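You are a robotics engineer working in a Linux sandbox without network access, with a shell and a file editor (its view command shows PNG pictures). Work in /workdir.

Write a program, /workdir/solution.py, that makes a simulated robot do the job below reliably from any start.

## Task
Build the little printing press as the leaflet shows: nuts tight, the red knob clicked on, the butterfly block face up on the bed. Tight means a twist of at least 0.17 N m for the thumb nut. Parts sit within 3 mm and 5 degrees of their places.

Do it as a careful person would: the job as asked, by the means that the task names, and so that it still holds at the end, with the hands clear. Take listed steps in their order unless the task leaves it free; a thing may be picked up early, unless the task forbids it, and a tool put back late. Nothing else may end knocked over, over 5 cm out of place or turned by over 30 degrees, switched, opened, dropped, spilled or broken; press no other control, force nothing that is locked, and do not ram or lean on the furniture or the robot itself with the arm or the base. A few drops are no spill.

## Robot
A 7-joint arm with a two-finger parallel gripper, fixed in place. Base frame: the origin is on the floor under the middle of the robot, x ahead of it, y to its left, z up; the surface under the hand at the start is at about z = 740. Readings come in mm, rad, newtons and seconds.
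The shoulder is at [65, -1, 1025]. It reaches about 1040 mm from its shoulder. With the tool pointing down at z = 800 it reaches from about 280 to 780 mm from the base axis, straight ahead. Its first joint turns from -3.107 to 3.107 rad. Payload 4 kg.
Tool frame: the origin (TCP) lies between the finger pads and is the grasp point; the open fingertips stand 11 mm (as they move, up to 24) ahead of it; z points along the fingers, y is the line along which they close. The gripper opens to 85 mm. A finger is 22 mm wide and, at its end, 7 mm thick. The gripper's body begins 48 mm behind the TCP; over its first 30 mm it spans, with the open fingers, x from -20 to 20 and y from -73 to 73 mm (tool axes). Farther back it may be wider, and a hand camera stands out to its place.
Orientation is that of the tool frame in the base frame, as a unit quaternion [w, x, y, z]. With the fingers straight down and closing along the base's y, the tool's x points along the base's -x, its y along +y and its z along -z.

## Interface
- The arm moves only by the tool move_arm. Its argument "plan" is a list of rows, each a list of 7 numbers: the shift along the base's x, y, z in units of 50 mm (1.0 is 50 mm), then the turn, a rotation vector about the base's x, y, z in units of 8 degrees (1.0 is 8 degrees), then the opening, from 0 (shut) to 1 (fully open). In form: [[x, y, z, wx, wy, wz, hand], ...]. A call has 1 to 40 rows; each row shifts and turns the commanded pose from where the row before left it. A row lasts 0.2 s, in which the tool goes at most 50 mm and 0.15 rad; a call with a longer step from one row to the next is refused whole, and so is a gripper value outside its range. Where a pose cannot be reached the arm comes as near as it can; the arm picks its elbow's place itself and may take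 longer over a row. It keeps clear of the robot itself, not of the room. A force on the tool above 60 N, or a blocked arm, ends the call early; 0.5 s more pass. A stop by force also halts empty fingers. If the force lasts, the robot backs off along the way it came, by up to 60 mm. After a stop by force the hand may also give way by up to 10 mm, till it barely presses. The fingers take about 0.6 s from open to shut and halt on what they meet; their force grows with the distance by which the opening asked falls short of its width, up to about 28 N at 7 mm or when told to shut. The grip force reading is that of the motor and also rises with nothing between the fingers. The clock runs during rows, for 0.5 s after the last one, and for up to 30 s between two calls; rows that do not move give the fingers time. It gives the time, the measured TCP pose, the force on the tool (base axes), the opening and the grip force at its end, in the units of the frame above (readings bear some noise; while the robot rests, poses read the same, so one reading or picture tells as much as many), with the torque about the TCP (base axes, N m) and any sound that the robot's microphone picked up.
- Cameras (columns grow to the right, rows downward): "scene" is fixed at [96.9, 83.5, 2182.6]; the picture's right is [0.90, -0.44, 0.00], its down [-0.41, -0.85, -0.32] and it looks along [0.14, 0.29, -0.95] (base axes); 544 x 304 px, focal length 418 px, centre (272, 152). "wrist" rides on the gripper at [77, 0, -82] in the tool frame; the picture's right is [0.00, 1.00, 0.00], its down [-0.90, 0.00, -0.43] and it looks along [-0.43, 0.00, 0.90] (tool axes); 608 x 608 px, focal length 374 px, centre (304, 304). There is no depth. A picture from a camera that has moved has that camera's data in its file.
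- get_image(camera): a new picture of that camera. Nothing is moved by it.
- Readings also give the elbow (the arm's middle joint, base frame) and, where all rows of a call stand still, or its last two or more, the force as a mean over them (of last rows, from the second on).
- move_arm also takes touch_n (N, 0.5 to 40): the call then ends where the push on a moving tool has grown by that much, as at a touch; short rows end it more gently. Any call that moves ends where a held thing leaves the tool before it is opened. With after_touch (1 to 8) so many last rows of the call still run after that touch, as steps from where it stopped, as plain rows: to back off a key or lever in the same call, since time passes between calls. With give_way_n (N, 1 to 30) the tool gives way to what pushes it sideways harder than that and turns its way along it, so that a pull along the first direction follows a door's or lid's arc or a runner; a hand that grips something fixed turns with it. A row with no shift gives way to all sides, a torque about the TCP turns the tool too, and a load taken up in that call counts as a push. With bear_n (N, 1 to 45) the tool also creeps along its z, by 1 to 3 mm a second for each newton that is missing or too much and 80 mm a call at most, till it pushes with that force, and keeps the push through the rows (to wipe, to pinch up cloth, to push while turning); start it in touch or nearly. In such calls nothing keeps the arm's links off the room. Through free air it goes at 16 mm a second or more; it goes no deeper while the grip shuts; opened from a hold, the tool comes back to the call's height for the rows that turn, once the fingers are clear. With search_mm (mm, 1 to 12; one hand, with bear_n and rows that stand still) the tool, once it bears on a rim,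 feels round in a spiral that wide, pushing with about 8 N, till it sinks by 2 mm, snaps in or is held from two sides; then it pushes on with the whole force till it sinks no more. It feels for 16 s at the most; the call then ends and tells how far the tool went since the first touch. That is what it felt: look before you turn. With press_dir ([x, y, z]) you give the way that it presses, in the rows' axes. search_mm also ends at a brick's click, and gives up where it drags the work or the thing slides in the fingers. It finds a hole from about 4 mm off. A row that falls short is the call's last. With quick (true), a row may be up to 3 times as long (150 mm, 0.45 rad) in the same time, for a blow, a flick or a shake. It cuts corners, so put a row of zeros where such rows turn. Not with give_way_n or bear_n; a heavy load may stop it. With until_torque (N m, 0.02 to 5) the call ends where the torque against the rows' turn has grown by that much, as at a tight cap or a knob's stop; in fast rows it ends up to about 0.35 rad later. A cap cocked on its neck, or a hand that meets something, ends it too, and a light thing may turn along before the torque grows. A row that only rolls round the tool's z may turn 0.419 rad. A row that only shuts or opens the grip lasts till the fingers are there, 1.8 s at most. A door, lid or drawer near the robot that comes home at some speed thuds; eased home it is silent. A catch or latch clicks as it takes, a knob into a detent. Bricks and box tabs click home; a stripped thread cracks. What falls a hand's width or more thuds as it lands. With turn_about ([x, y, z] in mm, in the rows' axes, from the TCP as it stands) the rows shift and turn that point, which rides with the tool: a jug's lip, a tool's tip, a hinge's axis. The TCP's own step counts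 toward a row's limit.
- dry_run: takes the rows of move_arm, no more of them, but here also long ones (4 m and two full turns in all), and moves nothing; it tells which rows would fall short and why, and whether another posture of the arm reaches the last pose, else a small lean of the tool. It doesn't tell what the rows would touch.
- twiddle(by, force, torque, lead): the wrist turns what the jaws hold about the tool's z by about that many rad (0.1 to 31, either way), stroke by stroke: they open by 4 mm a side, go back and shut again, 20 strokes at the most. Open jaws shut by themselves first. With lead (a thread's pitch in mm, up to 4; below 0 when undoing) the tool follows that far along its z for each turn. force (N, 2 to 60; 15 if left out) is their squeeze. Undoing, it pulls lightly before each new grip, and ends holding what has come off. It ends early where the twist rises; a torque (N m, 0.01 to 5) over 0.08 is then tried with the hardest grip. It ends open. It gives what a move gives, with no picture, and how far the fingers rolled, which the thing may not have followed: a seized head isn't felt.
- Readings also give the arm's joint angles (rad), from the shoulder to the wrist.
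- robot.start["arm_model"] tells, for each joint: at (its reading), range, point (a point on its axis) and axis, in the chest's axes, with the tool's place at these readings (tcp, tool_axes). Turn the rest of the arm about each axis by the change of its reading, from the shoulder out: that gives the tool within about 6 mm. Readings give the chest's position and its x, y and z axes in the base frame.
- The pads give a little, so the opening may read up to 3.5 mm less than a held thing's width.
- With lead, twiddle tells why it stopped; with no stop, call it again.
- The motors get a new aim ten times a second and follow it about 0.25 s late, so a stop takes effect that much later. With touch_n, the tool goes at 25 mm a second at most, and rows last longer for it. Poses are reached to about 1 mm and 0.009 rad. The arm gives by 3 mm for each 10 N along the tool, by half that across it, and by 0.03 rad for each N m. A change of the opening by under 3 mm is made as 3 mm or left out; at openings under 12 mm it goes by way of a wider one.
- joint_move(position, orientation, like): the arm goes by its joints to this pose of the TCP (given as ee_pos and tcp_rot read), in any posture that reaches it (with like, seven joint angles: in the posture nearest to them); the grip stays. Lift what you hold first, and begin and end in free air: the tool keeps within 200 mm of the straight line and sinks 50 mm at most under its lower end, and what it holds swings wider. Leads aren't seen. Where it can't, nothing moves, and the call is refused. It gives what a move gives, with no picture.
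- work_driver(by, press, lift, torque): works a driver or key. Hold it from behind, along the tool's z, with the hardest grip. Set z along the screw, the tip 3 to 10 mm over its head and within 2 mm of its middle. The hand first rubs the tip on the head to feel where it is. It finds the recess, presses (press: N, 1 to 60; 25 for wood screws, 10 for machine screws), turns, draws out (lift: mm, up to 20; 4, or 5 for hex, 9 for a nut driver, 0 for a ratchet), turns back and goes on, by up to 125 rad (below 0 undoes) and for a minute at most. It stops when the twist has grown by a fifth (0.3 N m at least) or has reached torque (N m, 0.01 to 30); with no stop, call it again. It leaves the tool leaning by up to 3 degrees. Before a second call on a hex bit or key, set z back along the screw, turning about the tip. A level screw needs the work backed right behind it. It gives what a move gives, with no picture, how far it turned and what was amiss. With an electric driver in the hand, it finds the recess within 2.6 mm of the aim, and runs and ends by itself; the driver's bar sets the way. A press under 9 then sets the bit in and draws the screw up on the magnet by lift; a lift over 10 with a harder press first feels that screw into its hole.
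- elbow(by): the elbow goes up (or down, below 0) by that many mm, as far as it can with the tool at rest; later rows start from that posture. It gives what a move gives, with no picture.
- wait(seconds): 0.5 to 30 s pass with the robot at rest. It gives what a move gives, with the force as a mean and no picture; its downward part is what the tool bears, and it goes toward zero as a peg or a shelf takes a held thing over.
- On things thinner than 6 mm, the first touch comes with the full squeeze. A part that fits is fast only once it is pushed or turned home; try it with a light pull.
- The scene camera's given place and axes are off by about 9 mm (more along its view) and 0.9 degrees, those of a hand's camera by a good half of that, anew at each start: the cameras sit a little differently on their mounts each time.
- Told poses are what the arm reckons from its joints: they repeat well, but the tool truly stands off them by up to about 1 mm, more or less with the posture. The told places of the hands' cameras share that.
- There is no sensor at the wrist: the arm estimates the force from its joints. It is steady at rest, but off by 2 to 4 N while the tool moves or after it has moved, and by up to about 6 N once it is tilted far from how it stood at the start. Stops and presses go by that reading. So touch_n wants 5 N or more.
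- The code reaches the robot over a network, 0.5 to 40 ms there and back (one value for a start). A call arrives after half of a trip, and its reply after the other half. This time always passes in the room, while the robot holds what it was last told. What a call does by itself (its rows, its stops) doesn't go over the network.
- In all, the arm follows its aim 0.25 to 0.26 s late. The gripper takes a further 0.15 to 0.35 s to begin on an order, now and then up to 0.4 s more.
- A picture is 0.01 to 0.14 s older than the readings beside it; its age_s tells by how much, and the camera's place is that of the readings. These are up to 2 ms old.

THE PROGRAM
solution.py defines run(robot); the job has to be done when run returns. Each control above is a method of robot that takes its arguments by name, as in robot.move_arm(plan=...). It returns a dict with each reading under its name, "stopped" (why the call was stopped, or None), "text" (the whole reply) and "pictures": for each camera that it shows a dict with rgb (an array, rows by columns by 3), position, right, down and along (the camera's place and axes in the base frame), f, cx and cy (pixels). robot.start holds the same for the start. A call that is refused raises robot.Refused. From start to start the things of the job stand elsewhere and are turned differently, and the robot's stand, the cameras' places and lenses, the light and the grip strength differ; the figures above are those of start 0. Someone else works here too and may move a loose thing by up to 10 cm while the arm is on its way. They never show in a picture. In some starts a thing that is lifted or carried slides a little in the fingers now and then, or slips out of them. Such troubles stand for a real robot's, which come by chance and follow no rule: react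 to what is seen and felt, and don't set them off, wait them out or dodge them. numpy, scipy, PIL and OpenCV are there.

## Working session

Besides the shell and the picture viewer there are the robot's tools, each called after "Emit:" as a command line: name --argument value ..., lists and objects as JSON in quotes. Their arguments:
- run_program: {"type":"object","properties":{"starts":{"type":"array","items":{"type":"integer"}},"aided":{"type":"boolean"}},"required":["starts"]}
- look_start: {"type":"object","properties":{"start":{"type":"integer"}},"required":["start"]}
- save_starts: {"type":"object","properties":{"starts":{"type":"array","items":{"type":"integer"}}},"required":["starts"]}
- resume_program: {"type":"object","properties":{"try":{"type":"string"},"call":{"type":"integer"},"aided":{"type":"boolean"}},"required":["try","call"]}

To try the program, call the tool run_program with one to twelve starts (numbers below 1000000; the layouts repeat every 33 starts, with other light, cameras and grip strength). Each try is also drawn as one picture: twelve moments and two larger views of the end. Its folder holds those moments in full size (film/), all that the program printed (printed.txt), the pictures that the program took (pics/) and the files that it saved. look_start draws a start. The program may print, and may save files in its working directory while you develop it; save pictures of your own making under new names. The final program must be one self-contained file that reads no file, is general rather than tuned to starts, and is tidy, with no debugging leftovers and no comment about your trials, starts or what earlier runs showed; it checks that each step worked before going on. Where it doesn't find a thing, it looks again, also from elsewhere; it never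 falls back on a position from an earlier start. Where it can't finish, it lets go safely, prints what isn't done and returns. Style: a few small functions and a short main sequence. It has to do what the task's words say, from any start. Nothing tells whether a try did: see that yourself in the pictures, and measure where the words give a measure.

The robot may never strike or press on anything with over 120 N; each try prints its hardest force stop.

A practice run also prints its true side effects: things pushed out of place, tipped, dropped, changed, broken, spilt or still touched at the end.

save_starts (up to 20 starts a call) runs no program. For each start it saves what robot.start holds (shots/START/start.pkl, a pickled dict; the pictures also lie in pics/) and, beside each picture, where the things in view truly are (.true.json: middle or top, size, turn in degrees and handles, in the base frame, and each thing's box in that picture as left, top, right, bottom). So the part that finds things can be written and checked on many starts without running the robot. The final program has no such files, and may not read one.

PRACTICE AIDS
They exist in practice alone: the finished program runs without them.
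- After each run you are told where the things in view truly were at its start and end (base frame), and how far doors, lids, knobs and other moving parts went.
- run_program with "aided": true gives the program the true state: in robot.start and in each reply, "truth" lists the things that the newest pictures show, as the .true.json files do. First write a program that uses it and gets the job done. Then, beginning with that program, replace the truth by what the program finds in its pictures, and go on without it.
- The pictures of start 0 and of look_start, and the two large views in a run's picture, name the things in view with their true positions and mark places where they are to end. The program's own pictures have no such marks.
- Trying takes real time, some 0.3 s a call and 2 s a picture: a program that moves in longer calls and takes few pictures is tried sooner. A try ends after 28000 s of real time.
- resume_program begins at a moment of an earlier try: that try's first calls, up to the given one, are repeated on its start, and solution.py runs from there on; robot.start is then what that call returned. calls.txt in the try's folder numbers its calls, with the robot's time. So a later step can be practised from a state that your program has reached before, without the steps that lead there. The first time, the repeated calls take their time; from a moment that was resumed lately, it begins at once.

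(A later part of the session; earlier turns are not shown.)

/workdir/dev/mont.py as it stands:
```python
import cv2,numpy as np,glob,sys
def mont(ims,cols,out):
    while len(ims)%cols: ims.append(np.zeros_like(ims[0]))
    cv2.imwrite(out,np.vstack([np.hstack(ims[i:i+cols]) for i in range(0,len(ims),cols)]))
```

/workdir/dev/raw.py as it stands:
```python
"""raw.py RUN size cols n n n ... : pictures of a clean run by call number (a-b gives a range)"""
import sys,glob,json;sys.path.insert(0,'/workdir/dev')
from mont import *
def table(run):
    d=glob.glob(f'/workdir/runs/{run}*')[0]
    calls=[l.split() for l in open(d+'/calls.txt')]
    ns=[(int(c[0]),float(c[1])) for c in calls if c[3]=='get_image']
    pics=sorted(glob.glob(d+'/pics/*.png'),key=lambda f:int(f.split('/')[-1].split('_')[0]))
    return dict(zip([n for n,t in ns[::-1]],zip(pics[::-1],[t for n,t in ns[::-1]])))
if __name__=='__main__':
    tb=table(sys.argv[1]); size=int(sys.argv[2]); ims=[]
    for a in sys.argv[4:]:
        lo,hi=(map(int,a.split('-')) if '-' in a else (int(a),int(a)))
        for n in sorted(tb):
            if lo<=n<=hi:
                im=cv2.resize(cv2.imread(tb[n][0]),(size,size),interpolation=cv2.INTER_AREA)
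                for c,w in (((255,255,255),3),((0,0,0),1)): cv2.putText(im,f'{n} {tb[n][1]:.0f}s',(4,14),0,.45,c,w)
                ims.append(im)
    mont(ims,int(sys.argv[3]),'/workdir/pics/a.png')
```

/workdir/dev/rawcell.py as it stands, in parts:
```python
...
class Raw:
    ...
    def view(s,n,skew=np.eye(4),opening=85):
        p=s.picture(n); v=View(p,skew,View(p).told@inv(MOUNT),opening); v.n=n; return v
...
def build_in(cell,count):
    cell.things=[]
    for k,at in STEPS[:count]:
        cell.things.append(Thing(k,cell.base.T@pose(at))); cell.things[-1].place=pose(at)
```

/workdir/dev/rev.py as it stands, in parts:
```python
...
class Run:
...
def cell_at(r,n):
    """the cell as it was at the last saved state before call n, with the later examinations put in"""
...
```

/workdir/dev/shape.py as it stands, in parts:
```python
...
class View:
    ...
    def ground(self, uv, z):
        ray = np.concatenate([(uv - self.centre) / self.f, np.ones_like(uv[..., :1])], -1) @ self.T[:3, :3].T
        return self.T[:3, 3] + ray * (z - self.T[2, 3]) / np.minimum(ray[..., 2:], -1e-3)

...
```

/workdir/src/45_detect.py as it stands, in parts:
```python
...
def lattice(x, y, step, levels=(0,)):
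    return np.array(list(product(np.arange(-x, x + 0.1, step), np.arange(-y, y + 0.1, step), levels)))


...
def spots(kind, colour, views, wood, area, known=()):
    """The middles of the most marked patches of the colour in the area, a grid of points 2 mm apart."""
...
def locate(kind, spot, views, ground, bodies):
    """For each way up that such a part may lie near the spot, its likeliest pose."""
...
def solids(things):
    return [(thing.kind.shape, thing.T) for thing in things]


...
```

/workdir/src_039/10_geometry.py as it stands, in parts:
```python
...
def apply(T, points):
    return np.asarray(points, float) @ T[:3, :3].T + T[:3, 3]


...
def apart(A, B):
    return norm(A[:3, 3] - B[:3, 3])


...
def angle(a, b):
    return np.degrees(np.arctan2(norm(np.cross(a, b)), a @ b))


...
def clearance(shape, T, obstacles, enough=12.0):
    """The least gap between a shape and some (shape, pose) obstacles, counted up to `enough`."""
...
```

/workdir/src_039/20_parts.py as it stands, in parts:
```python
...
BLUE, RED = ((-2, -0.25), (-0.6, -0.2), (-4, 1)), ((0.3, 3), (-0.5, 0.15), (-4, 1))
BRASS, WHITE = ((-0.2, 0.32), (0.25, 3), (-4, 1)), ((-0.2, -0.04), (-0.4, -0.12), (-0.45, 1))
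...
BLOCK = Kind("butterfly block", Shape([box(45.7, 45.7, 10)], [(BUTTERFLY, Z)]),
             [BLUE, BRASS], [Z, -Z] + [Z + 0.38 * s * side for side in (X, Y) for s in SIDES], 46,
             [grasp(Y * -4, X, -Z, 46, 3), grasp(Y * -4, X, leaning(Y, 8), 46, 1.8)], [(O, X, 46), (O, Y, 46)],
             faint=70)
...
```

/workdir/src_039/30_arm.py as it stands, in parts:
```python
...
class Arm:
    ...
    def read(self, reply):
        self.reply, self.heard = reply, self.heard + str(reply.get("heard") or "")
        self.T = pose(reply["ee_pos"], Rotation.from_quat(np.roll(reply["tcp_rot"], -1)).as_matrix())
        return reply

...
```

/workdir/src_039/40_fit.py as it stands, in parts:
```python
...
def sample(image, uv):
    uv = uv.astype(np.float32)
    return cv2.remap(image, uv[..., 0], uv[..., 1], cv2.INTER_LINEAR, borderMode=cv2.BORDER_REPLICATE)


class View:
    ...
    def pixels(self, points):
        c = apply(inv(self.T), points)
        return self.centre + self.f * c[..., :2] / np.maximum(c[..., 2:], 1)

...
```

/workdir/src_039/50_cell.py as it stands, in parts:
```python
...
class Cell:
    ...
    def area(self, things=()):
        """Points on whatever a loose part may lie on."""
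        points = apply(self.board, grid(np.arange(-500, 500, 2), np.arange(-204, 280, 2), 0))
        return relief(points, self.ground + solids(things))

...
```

Emit:
run_program --starts '[347,348,349,350,351,352,353,354,355,356]' --aided true

```text
start 347: the program ran to its end; ended at 1537 s after 854 calls; force stops 0; side effects: press frame1 was dropped, not set down; press frame0 was dropped, not set down; press bearing1 was dropped, not set down; picture: runs/042_start347/film.png
truly, at the start (base frame, mm): press base middle [361.0, 473.0, 813.0], turned -46.0 degrees; side frame middle [275.0, 706.0, 795.0], turned 167.0 degrees; bearing block middle [36.0, 580.0, 760.0], turned 148.0 degrees; bridge bar middle [132.0, 650.0, 754.0], turned 56.0 degrees; side frame middle [514.0, 401.0, 795.0], turned 18.0 degrees; bearing block middle [618.0, 342.0, 760.0], turned -33.0 degrees; bridge bar middle [570.0, 359.0, 754.0], turned 138.0 degrees; drive roller middle [422.0, 245.0, 774.0], turned -136.0 degrees; top roller middle [98.0, 580.0, 774.0], turned -137.0 degrees; press bed middle [202.0, 507.0, 753.0], turned -44.0 degrees; butterfly printing block middle [377.0, 187.0, 754.0], turned -145.0 degrees; thumb nut middle [46.0, 684.0, 755.0], turned 174.0 degrees; thumb nut middle [40.0, 510.0, 751.0], turned 103.0 degrees; thumb nut middle [567.0, 280.0, 755.0], turned 22.0 degrees; thumb nut middle [689.0, 287.0, 755.0], turned 53.0 degrees; drive knob middle [518.0, 148.0, 781.0], turned -136.0 degrees
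truly, at the end (base frame, mm): press base middle [361.0, 473.0, 813.0], turned -46.0 degrees; side frame middle [330.0, 505.0, 811.0], turned -46.0 degrees; bearing block middle [331.0, 506.0, 846.0], turned 134.0 degrees; bridge bar middle [330.0, 505.0, 863.0], turned -46.0 degrees; side frame middle [392.0, 442.0, 811.0], turned -46.0 degrees; bearing block middle [393.0, 442.0, 846.0], turned -46.0 degrees; bridge bar middle [393.0, 441.0, 863.0], turned 134.0 degrees; drive roller middle [366.0, 469.0, 790.0], turned -135.0 degrees; top roller middle [361.0, 474.0, 828.0], turned -136.0 degrees; press bed middle [360.0, 473.0, 809.0], turned -46.0 degrees; butterfly printing block middle [322.0, 435.0, 818.0], turned -46.0 degrees; thumb nut middle [348.0, 522.0, 880.0], turned 116.0 degrees; thumb nut middle [312.0, 488.0, 880.0], turned 102.0 degrees; thumb nut middle [410.0, 458.0, 880.0], turned 49.0 degrees; thumb nut middle [374.0, 424.0, 880.0], turned 91.0 degrees; drive knob middle [407.0, 427.0, 790.0], turned -135.0 degrees
9 troubles

start 348: the program ran to its end; ended at 1703 s after 950 calls; force stops 0; side effects: press bed was dropped, not set down; press frame1 was dropped, not set down; press frame0 was dropped, not set down; picture: runs/042_start348/film.png
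truly, at the start (base frame, mm): press base middle [390.0, 446.0, 813.0], turned -45.0 degrees; side frame middle [536.0, 557.0, 760.0], turned 57.0 degrees; bearing block middle [226.0, 638.0, 760.0], turned 94.0 degrees; bridge bar middle [135.0, 764.0, 751.0], turned -175.0 degrees; side frame middle [517.0, 373.0, 795.0], turned -156.0 degrees; bearing block middle [579.0, 258.0, 760.0], turned -84.0 degrees; bridge bar middle [648.0, 256.0, 754.0], turned -20.0 degrees; drive roller middle [454.0, 220.0, 774.0], turned -135.0 degrees; top roller middle [125.0, 549.0, 774.0], turned -135.0 degrees; press bed middle [231.0, 478.0, 753.0], turned -43.0 degrees; butterfly printing block middle [443.0, 304.0, 754.0], turned 133.0 degrees; thumb nut middle [42.0, 564.0, 755.0], turned -82.0 degrees; thumb nut middle [209.0, 780.0, 755.0], turned 106.0 degrees; thumb nut middle [334.0, 203.0, 751.0], turned -40.0 degrees; thumb nut middle [424.0, 138.0, 755.0], turned 165.0 degrees; drive knob middle [552.0, 123.0, 781.0], turned -135.0 degrees
truly, at the end (base frame, mm): press base middle [390.0, 446.0, 813.0], turned -45.0 degrees; side frame middle [422.0, 415.0, 811.0], turned 136.0 degrees; bearing block middle [358.0, 479.0, 846.0], turned 135.0 degrees; bridge bar middle [358.0, 478.0, 863.0], turned 135.0 degrees; side frame middle [358.0, 479.0, 811.0], turned 135.0 degrees; bearing block middle [422.0, 416.0, 846.0], turned -44.0 degrees; bridge bar middle [421.0, 415.0, 863.0], turned -45.0 degrees; drive roller middle [394.0, 443.0, 790.0], turned -135.0 degrees; top roller middle [390.0, 447.0, 828.0], turned -135.0 degrees; press bed middle [389.0, 446.0, 809.0], turned -45.0 degrees; butterfly printing block middle [351.0, 408.0, 818.0], turned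 -45.0 degrees; thumb nut middle [403.0, 397.0, 880.0], turned -144.0 degrees; thumb nut middle [376.0, 495.0, 880.0], turned 104.0 degrees; thumb nut middle [340.0, 460.0, 880.0], turned -166.0 degrees; thumb nut middle [439.0, 432.0, 880.0], turned -165.0 degrees; press board middle [368.0, 425.0, 753.0], turned -45.0 degrees
10 troubles

start 349: the program ran to its end; ended at 2022 s after 1116 calls; force stops 0; side effects: press frame1 was dropped, not set down; press bearing0 was dropped, not set down; picture: runs/042_start349/film.png
truly, at the start (base frame, mm): press base middle [496.0, 411.0, 813.0], turned -45.0 degrees; side frame middle [477.0, 560.0, 795.0], turned -28.0 degrees; bearing block middle [272.0, 758.0, 751.0], turned 18.0 degrees; bridge bar middle [165.0, 471.0, 754.0], turned 42.0 degrees; side frame middle [655.0, 383.0, 795.0], turned -70.0 degrees; bearing block middle [677.0, 321.0, 760.0], turned -85.0 degrees; bridge bar middle [785.0, 259.0, 754.0], turned 131.0 degrees; drive roller middle [561.0, 184.0, 774.0], turned -135.0 degrees; top roller middle [231.0, 514.0, 774.0], turned -136.0 degrees; press bed middle [337.0, 443.0, 753.0], turned -43.0 degrees; butterfly printing block middle [731.0, 274.0, 754.0], turned -41.0 degrees; thumb nut middle [160.0, 585.0, 755.0], turned 41.0 degrees; thumb nut middle [361.0, 310.0, 755.0], turned 98.0 degrees; thumb nut middle [635.0, 281.0, 755.0], turned -66.0 degrees; thumb nut middle [692.0, 63.0, 755.0], turned 157.0 degrees; drive knob middle [658.0, 88.0, 781.0], turned -135.0 degrees
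truly, at the end (base frame, mm): press base middle [496.0, 411.0, 813.0], turned -45.0 degrees; side frame middle [464.0, 443.0, 811.0], turned -45.0 degrees; bearing block middle [528.0, 380.0, 846.0], turned 134.0 degrees; bridge bar middle [464.0, 442.0, 863.0], turned 135.0 degrees; side frame middle [527.0, 380.0, 811.0], turned -45.0 degrees; bearing block middle [465.0, 443.0, 846.0], turned -45.0 degrees; bridge bar middle [528.0, 379.0, 863.0], turned -45.0 degrees; drive roller middle [501.0, 407.0, 790.0], turned -135.0 degrees; top roller middle [496.0, 411.0, 828.0], turned 45.0 degrees; press bed middle [496.0, 411.0, 809.0], turned -45.0 degrees; butterfly printing block middle [457.0, 372.0, 818.0], turned -45.0 degrees; thumb nut middle [482.0, 460.0, 880.0], turned 11.0 degrees; thumb nut middle [447.0, 425.0, 880.0], turned 97.0 degrees; thumb nut middle [545.0, 397.0, 880.0], turned -34.0 degrees; thumb nut middle [510.0, 362.0, 880.0], turned -142.0 degrees; press board middle [474.0, 390.0, 753.0], turned -45.0 degrees
12 troubles

start 350: the program ran to its end; ended at 2587 s after 1421 calls; force stops 0; side effects: press bed was dropped, not set down; press frame1 was dropped, not set down; press frame0 was dropped, not set down; picture: runs/042_start350/film.png
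truly, at the start (base frame, mm): press base middle [314.0, 461.0, 813.0], turned -44.0 degrees; side frame middle [245.0, 598.0, 795.0], turned -13.0 degrees; bearing block middle [0.0, 533.0, 760.0], turned 139.0 degrees; bridge bar middle [224.0, 715.0, 754.0], turned -154.0 degrees; side frame middle [468.0, 410.0, 795.0], turned -16.0 degrees; bearing block middle [276.0, 187.0, 750.0], turned -122.0 degrees; bridge bar middle [360.0, 169.0, 754.0], turned 0.0 degrees; drive roller middle [381.0, 235.0, 774.0], turned -135.0 degrees; top roller middle [48.0, 561.0, 774.0], turned -135.0 degrees; press bed middle [154.0, 491.0, 753.0], turned -42.0 degrees; butterfly printing block middle [446.0, 280.0, 754.0], turned 18.0 degrees; thumb nut middle [-16.0, 617.0, 755.0], turned -17.0 degrees; thumb nut middle [80.0, 738.0, 755.0], turned 5.0 degrees; thumb nut middle [506.0, 330.0, 755.0], turned 110.0 degrees; thumb nut middle [501.0, 244.0, 755.0], turned 70.0 degrees; drive knob middle [479.0, 140.0, 781.0], turned -135.0 degrees
truly, at the end (base frame, mm): press base middle [314.0, 461.0, 813.0], turned -44.0 degrees; side frame middle [346.0, 430.0, 811.0], turned -44.0 degrees; bearing block middle [282.0, 493.0, 846.0], turned 136.0 degrees; bridge bar middle [282.0, 493.0, 863.0], turned -44.0 degrees; side frame middle [282.0, 493.0, 811.0], turned -44.0 degrees; bearing block middle [346.0, 430.0, 846.0], turned 136.0 degrees; bridge bar middle [345.0, 430.0, 863.0], turned 135.0 degrees; top roller middle [314.0, 462.0, 828.0], turned -135.0 degrees; press bed middle [314.0, 461.0, 809.0], turned -45.0 degrees; butterfly printing block middle [275.0, 422.0, 818.0], turned -44.0 degrees; thumb nut middle [328.0, 412.0, 880.0], turned 0.0 degrees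; thumb nut middle [299.0, 510.0, 880.0], turned 141.0 degrees; thumb nut middle [264.0, 474.0, 880.0], turned 140.0 degrees; thumb nut middle [363.0, 448.0, 880.0], turned 99.0 degrees; drive knob middle [362.0, 415.0, 790.0], turned -134.0 degrees; press board middle [293.0, 440.0, 753.0], turned -44.0 degrees
19 troubles

start 351: the program ran to its end; ended at 1355 s after 752 calls; force stops 0; side effects: none; picture: runs/042_start351/film.png
truly, at the start (base frame, mm): press base middle [483.0, 363.0, 813.0], turned -131.0 degrees; side frame middle [518.0, 494.0, 795.0], turned 41.0 degrees; bearing block middle [175.0, 364.0, 751.0], turned -135.0 degrees; bridge bar middle [260.0, 623.0, 754.0], turned -160.0 degrees; side frame middle [618.0, 163.0, 795.0], turned -66.0 degrees; bearing block middle [433.0, 147.0, 760.0], turned 157.0 degrees; bridge bar middle [740.0, 209.0, 754.0], turned -42.0 degrees; drive roller middle [525.0, 149.0, 774.0], turned -136.0 degrees; top roller middle [196.0, 478.0, 774.0], turned -136.0 degrees; press bed middle [309.0, 441.0, 753.0], turned -48.0 degrees; butterfly printing block middle [581.0, 253.0, 754.0], turned -59.0 degrees; thumb nut middle [194.0, 607.0, 755.0], turned 57.0 degrees; thumb nut middle [205.0, 691.0, 746.0], turned 15.0 degrees; thumb nut middle [771.0, 166.0, 755.0], turned 98.0 degrees; thumb nut middle [524.0, 231.0, 755.0], turned 46.0 degrees; drive knob middle [622.0, 53.0, 781.0], turned -135.0 degrees
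truly, at the end (base frame, mm): press base middle [483.0, 363.0, 813.0], turned -131.0 degrees; side frame middle [512.0, 397.0, 811.0], turned 49.0 degrees; bearing block middle [455.0, 329.0, 846.0], turned 50.0 degrees; bridge bar middle [454.0, 329.0, 863.0], turned 49.0 degrees; side frame middle [455.0, 329.0, 811.0], turned 50.0 degrees; bearing block middle [513.0, 396.0, 846.0], turned 49.0 degrees; bridge bar middle [513.0, 396.0, 863.0], turned -130.0 degrees; top roller middle [484.0, 362.0, 828.0], turned 140.0 degrees; press bed middle [483.0, 363.0, 809.0], turned -131.0 degrees; butterfly printing block middle [442.0, 399.0, 818.0], turned -131.0 degrees; thumb nut middle [531.0, 380.0, 880.0], turned 1.0 degrees; thumb nut middle [435.0, 345.0, 880.0], turned -71.0 degrees; thumb nut middle [473.0, 313.0, 880.0], turned 117.0 degrees; thumb nut middle [493.0, 413.0, 880.0], turned 140.0 degrees; drive knob middle [441.0, 313.0, 790.0], turned 139.0 degrees; press board middle [439.0, 354.0, 753.0], turned -45.0 degrees
6 troubles

start 352: the program ran to its end; ended at 1775 s after 997 calls; force stops 0; side effects: press frame0 was dropped, not set down; press bed was dropped, not set down; press frame1 was dropped, not set down; press bearing0 was dropped, not set down; picture: runs/042_start352/film.png
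truly, at the start (base frame, mm): press base middle [496.0, 411.0, 813.0], turned -45.0 degrees; side frame middle [399.0, 624.0, 795.0], turned -162.0 degrees; bearing block middle [169.0, 467.0, 760.0], turned -100.0 degrees; bridge bar middle [280.0, 563.0, 754.0], turned -164.0 degrees; side frame middle [627.0, 334.0, 795.0], turned -157.0 degrees; bearing block middle [795.0, 180.0, 760.0], turned 119.0 degrees; bridge bar middle [567.0, 35.0, 747.0], turned -140.0 degrees; drive roller middle [561.0, 184.0, 774.0], turned -135.0 degrees; top roller middle [231.0, 514.0, 774.0], turned -135.0 degrees; press bed middle [301.0, 426.0, 753.0], turned 133.0 degrees; butterfly printing block middle [732.0, 204.0, 754.0], turned 136.0 degrees; thumb nut middle [206.0, 608.0, 755.0], turned -162.0 degrees; thumb nut middle [305.0, 752.0, 755.0], turned -36.0 degrees; thumb nut middle [615.0, 195.0, 755.0], turned 34.0 degrees; thumb nut middle [684.0, 148.0, 755.0], turned 75.0 degrees; drive knob middle [658.0, 88.0, 781.0], turned -135.0 degrees
truly, at the end (base frame, mm): press base middle [496.0, 411.0, 813.0], turned -45.0 degrees; side frame middle [464.0, 443.0, 811.0], turned -45.0 degrees; bearing block middle [465.0, 443.0, 846.0], turned 135.0 degrees; bridge bar middle [464.0, 443.0, 863.0], turned 135.0 degrees; side frame middle [528.0, 379.0, 811.0], turned 135.0 degrees; bearing block middle [528.0, 380.0, 846.0], turned 135.0 degrees; bridge bar middle [527.0, 379.0, 863.0], turned 135.0 degrees; top roller middle [496.0, 411.0, 828.0], turned 45.0 degrees; press bed middle [496.0, 411.0, 809.0], turned 135.0 degrees; butterfly printing block middle [456.0, 372.0, 818.0], turned -45.0 degrees; thumb nut middle [482.0, 460.0, 880.0], turned 176.0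 degrees; thumb nut middle [510.0, 362.0, 880.0], turned -96.0 degrees; thumb nut middle [447.0, 425.0, 880.0], turned 62.0 degrees; thumb nut middle [545.0, 397.0, 880.0], turned 105.0 degrees; press board middle [474.0, 390.0, 753.0], turned -45.0 degrees; press leaflet middle [631.0, 699.0, 873.0], turned -36.0 degrees
10 troubles

start 353: the program ran to its end; ended at 1692 s after 948 calls; force stops 0; side effects: none; picture: runs/042_start353/film.png
truly, at the start (base frame, mm): press base middle [300.0, 476.0, 813.0], turned -46.0 degrees; side frame middle [260.0, 666.0, 795.0], turned 68.0 degrees; bearing block middle [59.0, 827.0, 751.0], turned 109.0 degrees; bridge bar middle [180.0, 767.0, 754.0], turned -32.0 degrees; side frame middle [617.0, 309.0, 795.0], turned 43.0 degrees; bearing block middle [557.0, 258.0, 760.0], turned -68.0 degrees; bridge bar middle [398.0, 98.0, 754.0], turned 7.0 degrees; drive roller middle [362.0, 248.0, 774.0], turned -135.0 degrees; top roller middle [36.0, 582.0, 774.0], turned -136.0 degrees; press bed middle [141.0, 509.0, 753.0], turned -44.0 degrees; butterfly printing block middle [544.0, 355.0, 754.0], turned 165.0 degrees; thumb nut middle [8.0, 773.0, 746.0], turned 147.0 degrees; thumb nut middle [121.0, 668.0, 755.0], turned -139.0 degrees; thumb nut middle [504.0, 405.0, 755.0], turned -83.0 degrees; thumb nut middle [441.0, 421.0, 755.0], turned 0.0 degrees; drive knob middle [458.0, 151.0, 781.0], turned -136.0 degrees
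truly, at the end (base frame, mm): press base middle [300.0, 476.0, 813.0], turned -46.0 degrees; side frame middle [268.0, 508.0, 811.0], turned 134.0 degrees; bearing block middle [332.0, 444.0, 846.0], turned -46.0 degrees; bridge bar middle [268.0, 507.0, 863.0], turned 134.0 degrees; side frame middle [331.0, 444.0, 811.0], turned 134.0 degrees; bearing block middle [269.0, 508.0, 846.0], turned -46.0 degrees; bridge bar middle [331.0, 443.0, 863.0], turned -46.0 degrees; drive roller middle [305.0, 471.0, 790.0], turned -136.0 degrees; top roller middle [301.0, 476.0, 828.0], turned -136.0 degrees; press bed middle [300.0, 477.0, 809.0], turned -46.0 degrees; butterfly printing block middle [260.0, 437.0, 818.0], turned -46.0 degrees; thumb nut middle [313.0, 426.0, 880.0], turned -46.0 degrees; thumb nut middle [286.0, 525.0, 880.0], turned -168.0 degrees; thumb nut middle [349.0, 461.0, 880.0], turned -23.0 degrees; thumb nut middle [251.0, 490.0, 880.0], turned 30.0 degrees; press board middle [278.0, 455.0, 753.0], turned -46.0 degrees
11 troubles

start 354: the program ran to its end; ended at 2265 s after 1203 calls; force stops 0; side effects: press bearing1 was dropped, not set down; press frame1 was dropped, not set down; press frame0 was dropped, not set down; picture: runs/042_start354/film.png
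truly, at the start (base frame, mm): press base middle [480.0, 459.0, 813.0], turned -41.0 degrees; side frame middle [437.0, 624.0, 795.0], turned 119.0 degrees; bearing block middle [86.0, 531.0, 751.0], turned -151.0 degrees; bridge bar middle [242.0, 735.0, 754.0], turned 86.0 degrees; side frame middle [651.0, 418.0, 795.0], turned -91.0 degrees; bearing block middle [735.0, 177.0, 760.0], turned -65.0 degrees; bridge bar middle [573.0, 303.0, 754.0], turned 90.0 degrees; drive roller middle [525.0, 220.0, 774.0], turned -136.0 degrees; top roller middle [196.0, 549.0, 774.0], turned -136.0 degrees; press bed middle [349.0, 363.0, 753.0], turned 56.0 degrees; butterfly printing block middle [519.0, 117.0, 754.0], turned 123.0 degrees; thumb nut middle [170.0, 675.0, 755.0], turned 68.0 degrees; thumb nut middle [186.0, 477.0, 755.0], turned 104.0 degrees; thumb nut middle [653.0, 273.0, 755.0], turned 66.0 degrees; thumb nut middle [608.0, 199.0, 755.0], turned 78.0 degrees; drive knob middle [622.0, 123.0, 781.0], turned -135.0 degrees
truly, at the end (base frame, mm): press base middle [480.0, 459.0, 813.0], turned -41.0 degrees; side frame middle [446.0, 489.0, 811.0], turned 139.0 degrees; bearing block middle [447.0, 488.0, 846.0], turned 139.0 degrees; bridge bar middle [514.0, 430.0, 863.0], turned 139.0 degrees; side frame middle [514.0, 430.0, 811.0], turned -41.0 degrees; bearing block middle [513.0, 430.0, 846.0], turned -41.0 degrees; bridge bar middle [447.0, 488.0, 863.0], turned 139.0 degrees; drive roller middle [485.0, 455.0, 790.0], turned -131.0 degrees; top roller middle [479.0, 459.0, 828.0], turned 49.0 degrees; press bed middle [480.0, 459.0, 809.0], turned 139.0 degrees; butterfly printing block middle [444.0, 418.0, 818.0], turned -41.0 degrees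; thumb nut middle [463.0, 507.0, 880.0], turned 34.0 degrees; thumb nut middle [430.0, 469.0, 880.0], turned 66.0 degrees; thumb nut middle [530.0, 449.0, 880.0], turned 98.0 degrees; thumb nut middle [497.0, 411.0, 880.0], turned 115.0 degrees; press board middle [439.0, 425.0, 753.0], turned -45.0 degrees
16 troubles

start 355: the program ran to its end; ended at 1602 s after 898 calls; force stops 0; side effects: none; picture: runs/042_start355/film.png
truly, at the start (base frame, mm): press base middle [417.0, 57.0, 813.0], turned -177.0 degrees; side frame middle [511.0, 323.0, 795.0], turned -87.0 degrees; bearing block middle [302.0, 177.0, 760.0], turned 167.0 degrees; bridge bar middle [302.0, 387.0, 754.0], turned 147.0 degrees; side frame middle [583.0, -279.0, 795.0], turned 93.0 degrees; bearing block middle [575.0, -38.0, 760.0], turned 55.0 degrees; bridge bar middle [540.0, -236.0, 754.0], turned 76.0 degrees; drive roller middle [377.0, -116.0, 774.0], turned 179.0 degrees; top roller middle [376.0, 350.0, 774.0], turned 179.0 degrees; press bed middle [431.0, 230.0, 753.0], turned 93.0 degrees; butterfly printing block middle [587.0, -109.0, 754.0], turned -42.0 degrees; thumb nut middle [386.0, 467.0, 755.0], turned 144.0 degrees; thumb nut middle [570.0, 459.0, 755.0], turned 67.0 degrees; thumb nut middle [328.0, -204.0, 755.0], turned -79.0 degrees; thumb nut middle [438.0, -245.0, 755.0], turned 173.0 degrees; drive knob middle [377.0, -253.0, 781.0], turned 180.0 degrees
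truly, at the end (base frame, mm): press base middle [417.0, 57.0, 813.0], turned -177.0 degrees; side frame middle [462.0, 60.0, 811.0], turned -177.0 degrees; bearing block middle [462.0, 60.0, 846.0], turned -177.0 degrees; bridge bar middle [373.0, 55.0, 863.0], turned 3.0 degrees; side frame middle [372.0, 55.0, 811.0], turned -177.0 degrees; bearing block middle [372.0, 55.0, 846.0], turned 3.0 degrees; bridge bar middle [462.0, 59.0, 863.0], turned -177.0 degrees; drive roller middle [409.0, 57.0, 790.0], turned 93.0 degrees; top roller middle [416.0, 57.0, 828.0], turned 93.0 degrees; press bed middle [417.0, 58.0, 809.0], turned -177.0 degrees; butterfly printing block middle [414.0, 112.0, 818.0], turned -177.0 degrees; thumb nut middle [371.0, 80.0, 880.0], turned 120.0 degrees; thumb nut middle [463.0, 34.0, 880.0], turned 41.0 degrees; thumb nut middle [460.0, 84.0, 880.0], turned 32.0 degrees; thumb nut middle [374.0, 30.0, 880.0], turned -160.0 degrees; drive knob middle [351.0, 54.0, 790.0], turned -87.0 degrees
11 troubles

start 356: the program ran to its end; ended at 2509 s after 1311 calls; force stops 0; side effects: press bed was dropped, not set down; press frame1 was dropped, not set down; picture: runs/042_start356/film.png
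truly, at the start (base frame, mm): press base middle [339.0, 410.0, 813.0], turned -44.0 degrees; side frame middle [290.0, 601.0, 795.0], turned -79.0 degrees; bearing block middle [427.0, 539.0, 751.0], turned 137.0 degrees; bridge bar middle [215.0, 643.0, 754.0], turned -56.0 degrees; side frame middle [539.0, 305.0, 795.0], turned -36.0 degrees; bearing block middle [340.0, 144.0, 760.0], turned 58.0 degrees; bridge bar middle [542.0, 162.0, 754.0], turned 132.0 degrees; drive roller middle [409.0, 185.0, 774.0], turned -134.0 degrees; top roller middle [72.0, 506.0, 774.0], turned -134.0 degrees; press bed middle [179.0, 438.0, 753.0], turned -42.0 degrees; butterfly printing block middle [421.0, 279.0, 754.0], turned -32.0 degrees; thumb nut middle [84.0, 634.0, 755.0], turned -143.0 degrees; thumb nut middle [159.0, 766.0, 755.0], turned -84.0 degrees; thumb nut middle [399.0, 108.0, 755.0], turned -36.0 degrees; thumb nut middle [641.0, 207.0, 755.0], turned -146.0 degrees; drive knob middle [509.0, 91.0, 781.0], turned -134.0 degrees
truly, at the end (base frame, mm): press base middle [339.0, 410.0, 813.0], turned -44.0 degrees; side frame middle [307.0, 442.0, 811.0], turned -44.0 degrees; bearing block middle [307.0, 442.0, 846.0], turned 136.0 degrees; bridge bar middle [307.0, 440.0, 863.0], turned -43.0 degrees; side frame middle [372.0, 380.0, 811.0], turned 137.0 degrees; bearing block middle [372.0, 380.0, 846.0], turned 137.0 degrees; bridge bar middle [371.0, 380.0, 863.0], turned 136.0 degrees; drive roller middle [345.0, 405.0, 790.0], turned -133.0 degrees; top roller middle [339.0, 412.0, 828.0], turned -134.0 degrees; press bed middle [339.0, 411.0, 809.0], turned -43.0 degrees; butterfly printing block middle [498.0, 280.0, 772.0], turned -177.0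 degrees; thumb nut middle [289.0, 423.0, 880.0], turned -164.0 degrees; thumb nut middle [324.0, 459.0, 880.0], turned -117.0 degrees; thumb nut middle [388.0, 398.0, 880.0], turned 9.0 degrees; thumb nut middle [354.0, 361.0, 880.0], turned -117.0 degrees; drive knob middle [388.0, 365.0, 790.0], turned -133.0 degrees
Stopped: the butterfly block is no longer where it was. Not done: butterfly block
23 troubles
```

```bash
cd /workdir; grep -c DROP runs/042*/notes.txt | tr '\n' ' '; echo; grep "TROUBLE" runs/042*/notes.txt | grep -v " dropped$" | sed 's/runs.042_start//; s/.notes.txt//; s/; the commanded pose.*//' | cut -c1-130; sed -n '/DROP butterfly/,$p' runs/042_start356/notes.txt | cut -c1-150 | head -40
```

```text
runs/042_start347/notes.txt:9 runs/042_start348/notes.txt:9 runs/042_start349/notes.txt:5 runs/042_start350/notes.txt:11 runs/042_start351/notes.txt:6 runs/042_start352/notes.txt:10 runs/042_start353/notes.txt:6 runs/042_start354/notes.txt:12 runs/042_start355/notes.txt:9 runs/042_start356/notes.txt:13 
348:49 t135 TROUBLE side frame stopped in row 4: the held thing left the tool
349:62 t160 TROUBLE side frame the side frame doesn't sit in its place
349:142 t330 TROUBLE side frame stopped in row 30: the held thing left the tool
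349:173 t393 TROUBLE side frame stopped in row 1: the held thing left the tool
349:470 t933 TROUBLE bearing block the fingers missed the bearing block
349:562 t1092 TROUBLE bearing block stopped in row 7: the held thing left the tool
349:624 t1211 TROUBLE bearing block stopped in row 11: the held thing left the tool
349:871 t1642 TROUBLE bridge bar stopped in row 11: the held thing left the tool
350:140 t337 TROUBLE side frame stopped in row 9: the held thing left the tool
350:521 t1050 TROUBLE bearing block stopped in row 13: the held thing left the tool
350:563 t1135 TROUBLE bearing block stopped in row 15: the held thing left the tool
350:728 t1415 TROUBLE bridge bar stopped in row 5: the held thing left the tool
350:783 t1508 TROUBLE bridge bar the bridge bar is no longer where it was
350:819 t1576 TROUBLE bridge bar stopped in row 1: the held thing left the tool
350:859 t1651 TROUBLE bridge bar stopped in row 12: the held thing left the tool
350:1271 t2343 TROUBLE thumb nut stopped in row 1: the held thing left the tool
353:53 t138 TROUBLE side frame a pose is out of reach
353:202 t434 TROUBLE bed stopped in row 1: the held thing left the tool
353:588 t1096 TROUBLE thumb nut stopped in row 4: the held thing left the tool
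353:763 t1388 TROUBLE thumb nut stopped in row 1: the held thing left the tool
353:800 t1447 TROUBLE thumb nut stopped in row 4: the held thing left the tool
354:159 t374 TROUBLE side frame stopped in row 1: the held thing left the tool
354:461 t995 TROUBLE bed stopped in row 3: the held thing left the tool
354:968 t1882 TROUBLE thumb nut stopped in row 10: the held thing left the tool
354:1003 t1937 TROUBLE thumb nut stopped in row 1: the held thing left the tool
355:333 t656 TROUBLE bearing block stopped in row 6: the held thing left the tool
355:676 t1214 TROUBLE thumb nut stopped in row 4: the held thing left the tool
356:1002 t1804 TROUBLE butterfly block the butterfly block is no longer where it was
356:1054 t1913 TROUBLE butterfly block the butterfly block is no longer where it was
356:1106 t2027 TROUBLE butterfly block the butterfly block is no longer where it was
356:1134 t2094 TROUBLE butterfly block the butterfly block is no longer where it was
356:1162 t2159 TROUBLE butterfly block the butterfly block is no longer where it was
356:1194 t2230 TROUBLE butterfly block the butterfly block is no longer where it was
356:1222 t2302 TROUBLE butterfly block the butterfly block is no longer where it was
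356:1254 t2373 TROUBLE butterfly block the butterfly block is no longer where it was
356:1282 t2440 TROUBLE butterfly block the butterfly block is no longer where it was
356:1310 t2506 TROUBLE butterfly block the butterfly block is no longer where it was
974 t1745 DROP butterfly block [ 90. -42. 173.]
975 t1747 TROUBLE butterfly block dropped
995 t1771 found 15
1002 t1804 examine butterfly block butterfly block 0.46 29 [-2.3 -0.9  2.7] 173
1002 t1804 TROUBLE butterfly block the butterfly block is no longer where it was
1023 t1828 found 15
1030 t1870 examine butterfly block butterfly block 0.65 87 [-0.2  0.1  0.6] 164
1030 t1870 likenesses [(87, 0, 2), (87, 0, 1), (87, 0, 0), (26, 2, 2), (26, 2, 1), (25, 2, 1)]
1030 t1870 levelled 16 0.65 0
1030 t1870 shift butterfly block 46 90 22 57
1034 t1880 last look 0.58 [ 0.2  0.8 -0.  -0.   0.  -0.5]
1042 t1895 held SLID 0.35 [-0.5 -0.  -0. ] 0.69 [-0.1 -2.8 21. ]
1054 t1913 examine butterfly block butterfly block 0.53 56 [ -0.1  24.  -14.5] 170
1054 t1913 TROUBLE butterfly block the butterfly block is no longer where it was
1075 t1940 found 15
1082 t1982 examine butterfly block butterfly block 0.61 82 [ 0.1 -0.3 -0.3] 179
1082 t1982 likenesses [(83, 0, 0), (82, 0, 2), (82, 0, 1), (22, 2, 2), (22, 2, 1), (22, 2, 0)]
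1082 t1982 levelled 1 0.62 0.61
1082 t1982 shift butterfly block 46 90 35 55
1086 t1994 last look 0.53 [-0.1 -0.2 -0.   0.   0.  -0.1]
1094 t2010 held  0.65 [-0.4  0.   0. ] 0.67 [-0.2 -0.2  0.3]
1106 t2027 examine butterfly block butterfly block 0.52 53 [0.1 1.2 0.9] 90
1106 t2027 TROUBLE butterfly block the butterfly block is no longer where it was
1127 t2054 found 15
1134 t2094 examine butterfly block butterfly block 0.45 28 [-2.3 -0.8  4. ] 173
1134 t2094 TROUBLE butterfly block the butterfly block is no longer where it was
1155 t2120 found 15
1162 t2159 examine butterfly block butterfly block 0.42 17 [-9.1 10.   1.6] 174
1162 t2159 TROUBLE butterfly block the butterfly block is no longer where it was
1183 t2185 found 15
1194 t2230 examine butterfly block butterfly block 0.29 8 [-0.5  0.7 -0.9] 168
1194 t2230 TROUBLE butterfly block the butterfly block is no longer where it was
1215 t2261 found 15
1222 t2302 examine butterfly block butterfly block 0.43 23 [-11.5   8.3   4.4] 174
1222 t2302 TROUBLE butterfly block the butterfly block is no longer where it was
1243 t2328 found 15
1254 t2373 examine butterfly block butterfly block 0.3 9 [-0.5  0.8 -2. ] 168
1254 t2373 TROUBLE butterfly block the butterfly block is no longer where it was
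1275 t2400 found 15
1282 t2440 examine butterfly block butterfly block 0.45 28 [-2.4 -0.4  4.8] 173
```

```bash
cd /workdir && python dev/raw.py 042_start356 400 3 997-1002 1025-1030 1042 1050-1054 1100-1106 && sed -n 45,64p runs/042_start349/notes.txt | head -0; grep -n "" runs/042_start349/notes.txt | sed -n 1,22p | cut -c1-170; grep -B8 "out of reach" runs/042_start353/notes.txt | cut -c1-170
```

```text
1:37 t79 calibration 0.78
2:37 t79 found 15
3:44 t124 examine side frame side frame 0.8 437 [ 0.3  0.2 -0.4] 0
4:44 t124 likenesses [(437, 0, 0), (42, 2, 2)]
5:44 t124 levelled 0 0.8 0.8
6:48 t132 last look 0.82 [-0.5 -0.  -0.   0.   0.   0.3]
7:58 t152 base 0.8 [-0.1  0.1 -0. ]
8:58 t152 SEATED side frame [ 0.   0.3 -0.2 -0.8 -0.5 -0.6] 0.16 1.3
9:60 t155 base 0.75 [0.2 0.1 0. ]
10:60 t155 SEATED side frame [ 0.9 -2.   0.2  0.  -1.7 -0.9] 0.17 3.6
11:62 t160 base 0.8 [-0.3 -0.   0. ]
12:62 t160 SEATED side frame [ 1.1 -1.3 -0.1 -0.8  0.6  2.1] 0.11 3.1
13:62 t160 TROUBLE side frame the side frame doesn't sit in its place
14:82 t185 found 15
15:86 t219 examine side frame side frame 0.64 285 [ 0.3 -0.5 -1.6] 89
16:86 t219 likenesses [(284, 0, 0), (283, 0, 0), (117, 2, 0), (109, 2, 0)]
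17:86 t219 levelled 2 0.64 0.61
18:86 t219 shift side frame 72 0 30 59
19:89 t230 last look 0.68 [ 1.5 -0.2  0.  -0.  -0.   0.2]
20:97 t247 held SLID 0.63 [-1.2 -0.   0. ] 0.85 [-0.2 -1.4  0.4]
21:106 t262 examine side frame side frame 0.81 394 [0.6 0.5 0.4] 0
22:106 t262 likenesses [(394, 0, 0), (25, 2, 0)]
37 t76 calibration 0.8
37 t76 found 15
44 t122 examine side frame side frame 0.83 553 [ 0.2  0.2 -0.6] 0
44 t122 likenesses [(553, 0, 0), (43, 2, 2)]
44 t122 levelled 0 0.83 0.81
48 t129 last look 0.81 [ 0.1 -0.1 -0.  -0.   0.  -0.2]
53 t138 TROUBLE side frame a pose is out of reach
```

View /workdir/pics/a.png

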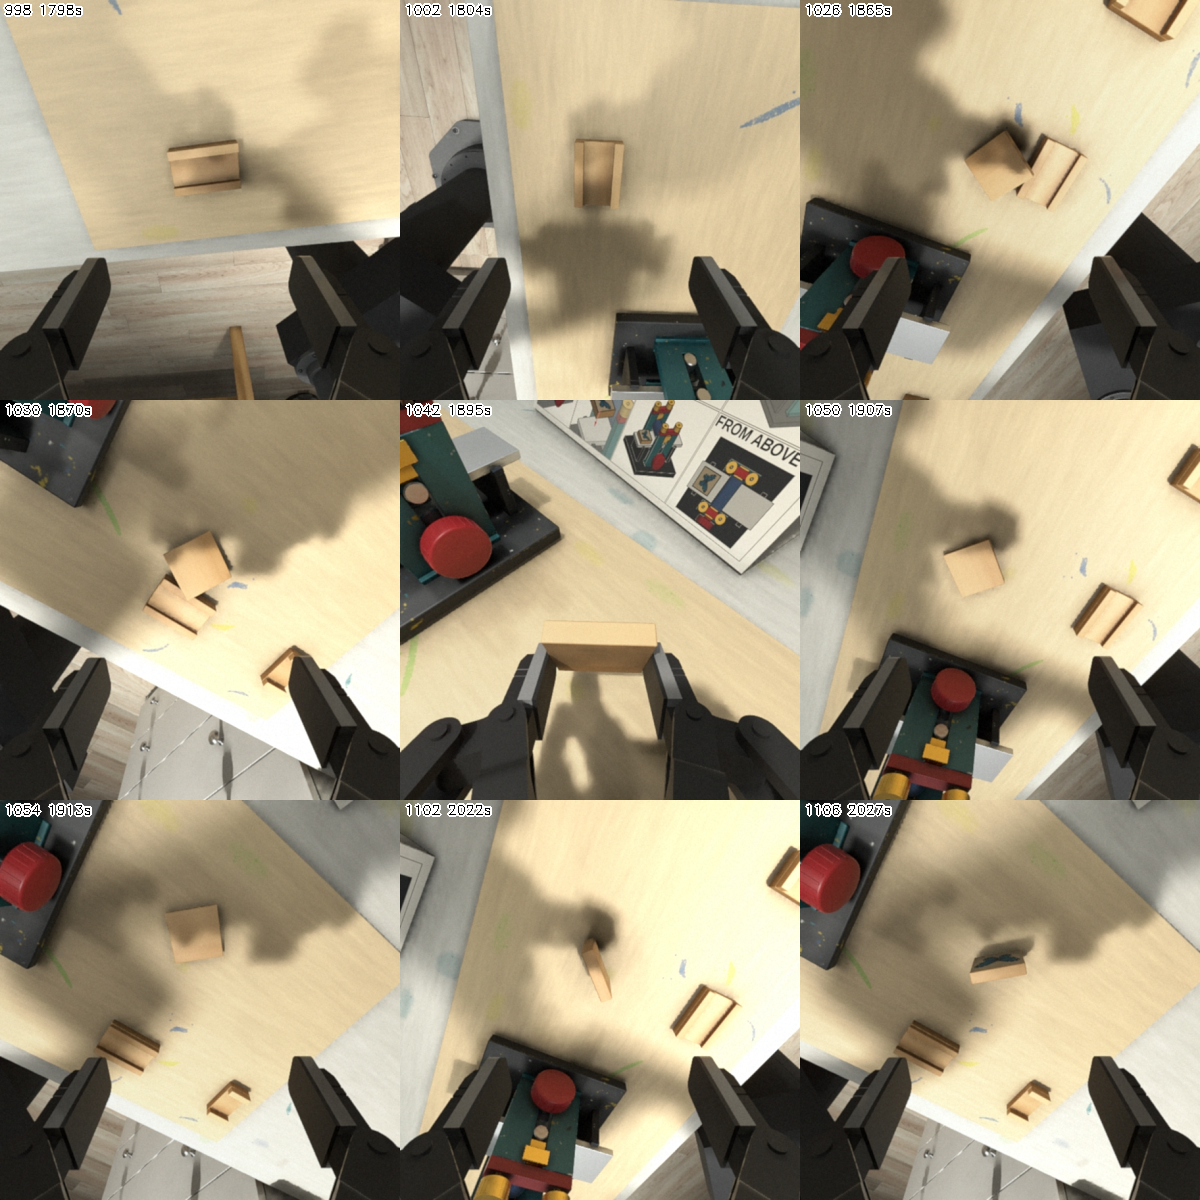

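```bash
cd /workdir && cat > dev/t_blk3.py <<'E'
exec(open('/workdir/dev/rawcell.py').read())
import time
def note(*a): pass
def show(t): return (np.round(t.T[:3,3]).astype(int).tolist(),round(angle(t.T[:3,2],Z)),round(t.quality,2),round(t.merit))
if len(sys.argv)>2: BLOCK.rests=np.r_[BLOCK.rests,[X]]
def warm(t,views,wood):
    out=[]
    for v in views:
        uv=v.pixels(apply(t.T,lattice(16,16,4))[None]); ok=sample(v.free,uv)>0
        if ok.any():
            c=np.median(sample(v.image,uv)[ok],axis=0); out.append(np.log((c[0]+8)/(c[2]+8))-np.log((wood[0]+8)/(wood[2]+8)))
    return round(float(np.median(out)),2) if out else None
if sys.argv[1]=='356':
    r=Run('042_start356'); jobs=[(cell_at(r,n),[m for m in r.ns if m<=n][-10:]) for n in (995,1023,1075,1127,1155,1183)]
    V=lambda m,cell:r.view(m,skew=cell.skew)
else:
    r=Raw('038_start328'); cell=r.cell(); build_in(cell,14); jobs=[(cell,[n for n in r.ns if a<=n<=b]) for a,b in ((621,639),(645,663),(695,713))]
    V=lambda m,cell:r.view(m,cell.skew)
for cell,ns in jobs:
    views=[V(m,cell) for m in ns]; press=[cell.base]+[t for t in cell.things if t.place is not None]; area=cell.area(press); all_=[]
    for colour in (BLUE,BRASS):
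        alike=cell.leaflet+solids(t for t in press if colour in t.kind.colours)
        for spot in spots(BLOCK,colour,views,cell.wood,area,alike):
            all_+=[(t,colour is BLUE) for t in locate(BLOCK,spot,views,cell.ground,solids(press))]
    print(ns[0]); kept=[]
    for t,b in sorted(all_,key=lambda x:-x[0].merit):
        if t.quality>.4 and all(apart(t.T,u.T)>20 for u in kept) and clearance(BLOCK.shape,t.T,solids(press),0)>-2.5 and len(kept)<5:
            kept.append(t); print('   ','blue' if b else 'brass',show(t),'warm',warm(t,views,cell.wood),'cradle',round(clearance(BLOCK.shape,t.T,cell.ground[2:],5),1),'board',round(clearance(BLOCK.shape,t.T,cell.ground[:2],5),1),'leaf',round(clearance(BLOCK.shape,t.T,cell.leaflet,5),1),flush=True)
E
export OMP_NUM_THREADS=1; (python dev/t_blk3.py 356 x > /tmp/b1.txt 2>&1 & python dev/t_blk3.py 328 x > /tmp/b2.txt 2>&1; wait); cat /tmp/b1.txt /tmp/b2.txt
```

```text
977
    brass ([69, 511, 753], 163, 0.43, 21) warm 0.17 cradle -7.7 board -4.5 leaf 5
    brass ([93, 827, 745], 176, 0.44, 20) warm 0.58 cradle 5 board -1.7 leaf 5
    brass ([110, 854, 763], 84, 0.41, 19) warm 0.53 cradle 5 board -2.1 leaf 5
1005
    brass ([430, 230, 762], 165, 0.63, 99) warm 0.19 cradle -0.7 board 0.3 leaf 5
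    brass ([342, 322, 772], 172, 0.48, 33) warm -0.22 cradle 5 board 5 leaf 5
    brass ([108, 816, 762], 90, 0.48, 30) warm 0.57 cradle 5 board -2.7 leaf 5
    brass ([78, 502, 753], 162, 0.47, 29) warm 0.15 cradle -7.4 board -4.5 leaf 5
    brass ([154, 884, 762], 93, 0.4, 25) warm -0.18 cradle 5 board -1.3 leaf 5
1057
    brass ([499, 303, 754], 178, 0.57, 88) warm 0.2 cradle 5 board -1.2 leaf 5
    blue ([339, 402, 871], 176, 0.47, 30) warm -0.28 cradle 5 board 5 leaf 5
    brass ([114, 866, 763], 91, 0.48, 29) warm 0.64 cradle 5 board -0.3 leaf 5
    brass ([144, 910, 762], 89, 0.4, 22) warm 0.51 cradle 5 board -1.3 leaf 5
    brass ([94, 826, 745], 179, 0.46, 18) warm 0.66 cradle 5 board 0.0 leaf 5
1109
    brass ([500, 279, 772], 90, 0.55, 65) warm 0.29 cradle 5 board 0.4 leaf 5
    brass ([69, 511, 753], 163, 0.46, 27) warm 0.17 cradle -7.4 board -4.5 leaf 5
    brass ([111, 851, 762], 83, 0.45, 24) warm 0.54 cradle 5 board -1.4 leaf 5
    brass ([412, 204, 771], 91, 0.43, 19) warm 0.21 cradle -6.1 board -1.1 leaf 5
    brass ([402, 194, 754], 178, 0.43, 19) warm 0.19 cradle -5.4 board -0.4 leaf 5
1137
    brass ([499, 279, 772], 90, 0.56, 82) warm 0.29 cradle 5 board 0.5 leaf 5
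    blue ([338, 413, 895], 178, 0.52, 46) warm -0.3 cradle 5 board 5 leaf 5
    brass ([117, 862, 763], 92, 0.48, 30) warm 0.65 cradle 5 board -0.7 leaf 5
    brass ([75, 500, 756], 174, 0.41, 20) warm 0.17 cradle -6.5 board -1.6 leaf 5
    brass ([520, 84, 753], 176, 0.43, 18) warm 0.11 cradle -5.2 board -3.0 leaf 5
1165
    brass ([500, 279, 772], 90, 0.55, 76) warm 0.33 cradle 5 board 0.3 leaf 5
    brass ([112, 853, 763], 88, 0.48, 28) warm 0.44 cradle 5 board -0.2 leaf 5
    brass ([93, 827, 745], 174, 0.47, 23) warm 0.54 cradle 5 board -2.8 leaf 5
    brass ([69, 511, 753], 163, 0.43, 20) warm 0.16 cradle -7.9 board -4.5 leaf 5
    brass ([119, 877, 744], 174, 0.47, 18) warm 0.63 cradle 5 board -4.2 leaf 5
621
    brass ([548, 146, 764], 25, 0.69, 184) warm -0.28 cradle -0.7 board 0.3 leaf 5
    brass ([801, 339, 765], 97, 0.59, 81) warm -0.01 cradle 5 board -0.5 leaf 5
    blue ([480, 394, 859], 168, 0.65, 80) warm -0.55 cradle 5 board 5 leaf 5
    brass ([282, 898, 763], 97, 0.65, 65) warm 0.63 cradle 5 board -0.1 leaf 5
    brass ([804, 367, 748], 170, 0.55, 44) warm -0.2 cradle 5 board -2.5 leaf 4.7
645
    brass ([548, 147, 763], 25, 0.71, 183) warm -0.09 cradle -0.9 board 0.2 leaf 5
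    blue ([794, 344, 772], 95, 0.57, 65) warm 0.07 cradle 5 board 5 leaf 5
    brass ([254, 848, 762], 88, 0.55, 42) warm 0.51 cradle 5 board -1.4 leaf 5
    brass ([823, 370, 748], 171, 0.52, 37) warm -0.39 cradle 5 board -2.5 leaf 5
    brass ([235, 509, 752], 163, 0.51, 37) warm 0.15 cradle -7.7 board -4.5 leaf 5
695
    brass ([548, 147, 763], 25, 0.67, 177) warm -0.22 cradle -1.0 board 0.1 leaf 5
    brass ([825, 402, 754], 17, 0.53, 47) warm -0.11 cradle 5 board 2.2 leaf 5
    brass ([235, 509, 752], 163, 0.52, 44) warm 0.17 cradle -7.6 board -4.4 leaf 5
    blue ([836, 364, 746], 167, 0.57, 44) warm 0.01 cradle 5 board -5.6 leaf 5
    brass ([819, 380, 755], 24, 0.51, 40) warm -0.05 cradle 5 board 1.3 leaf 5
```

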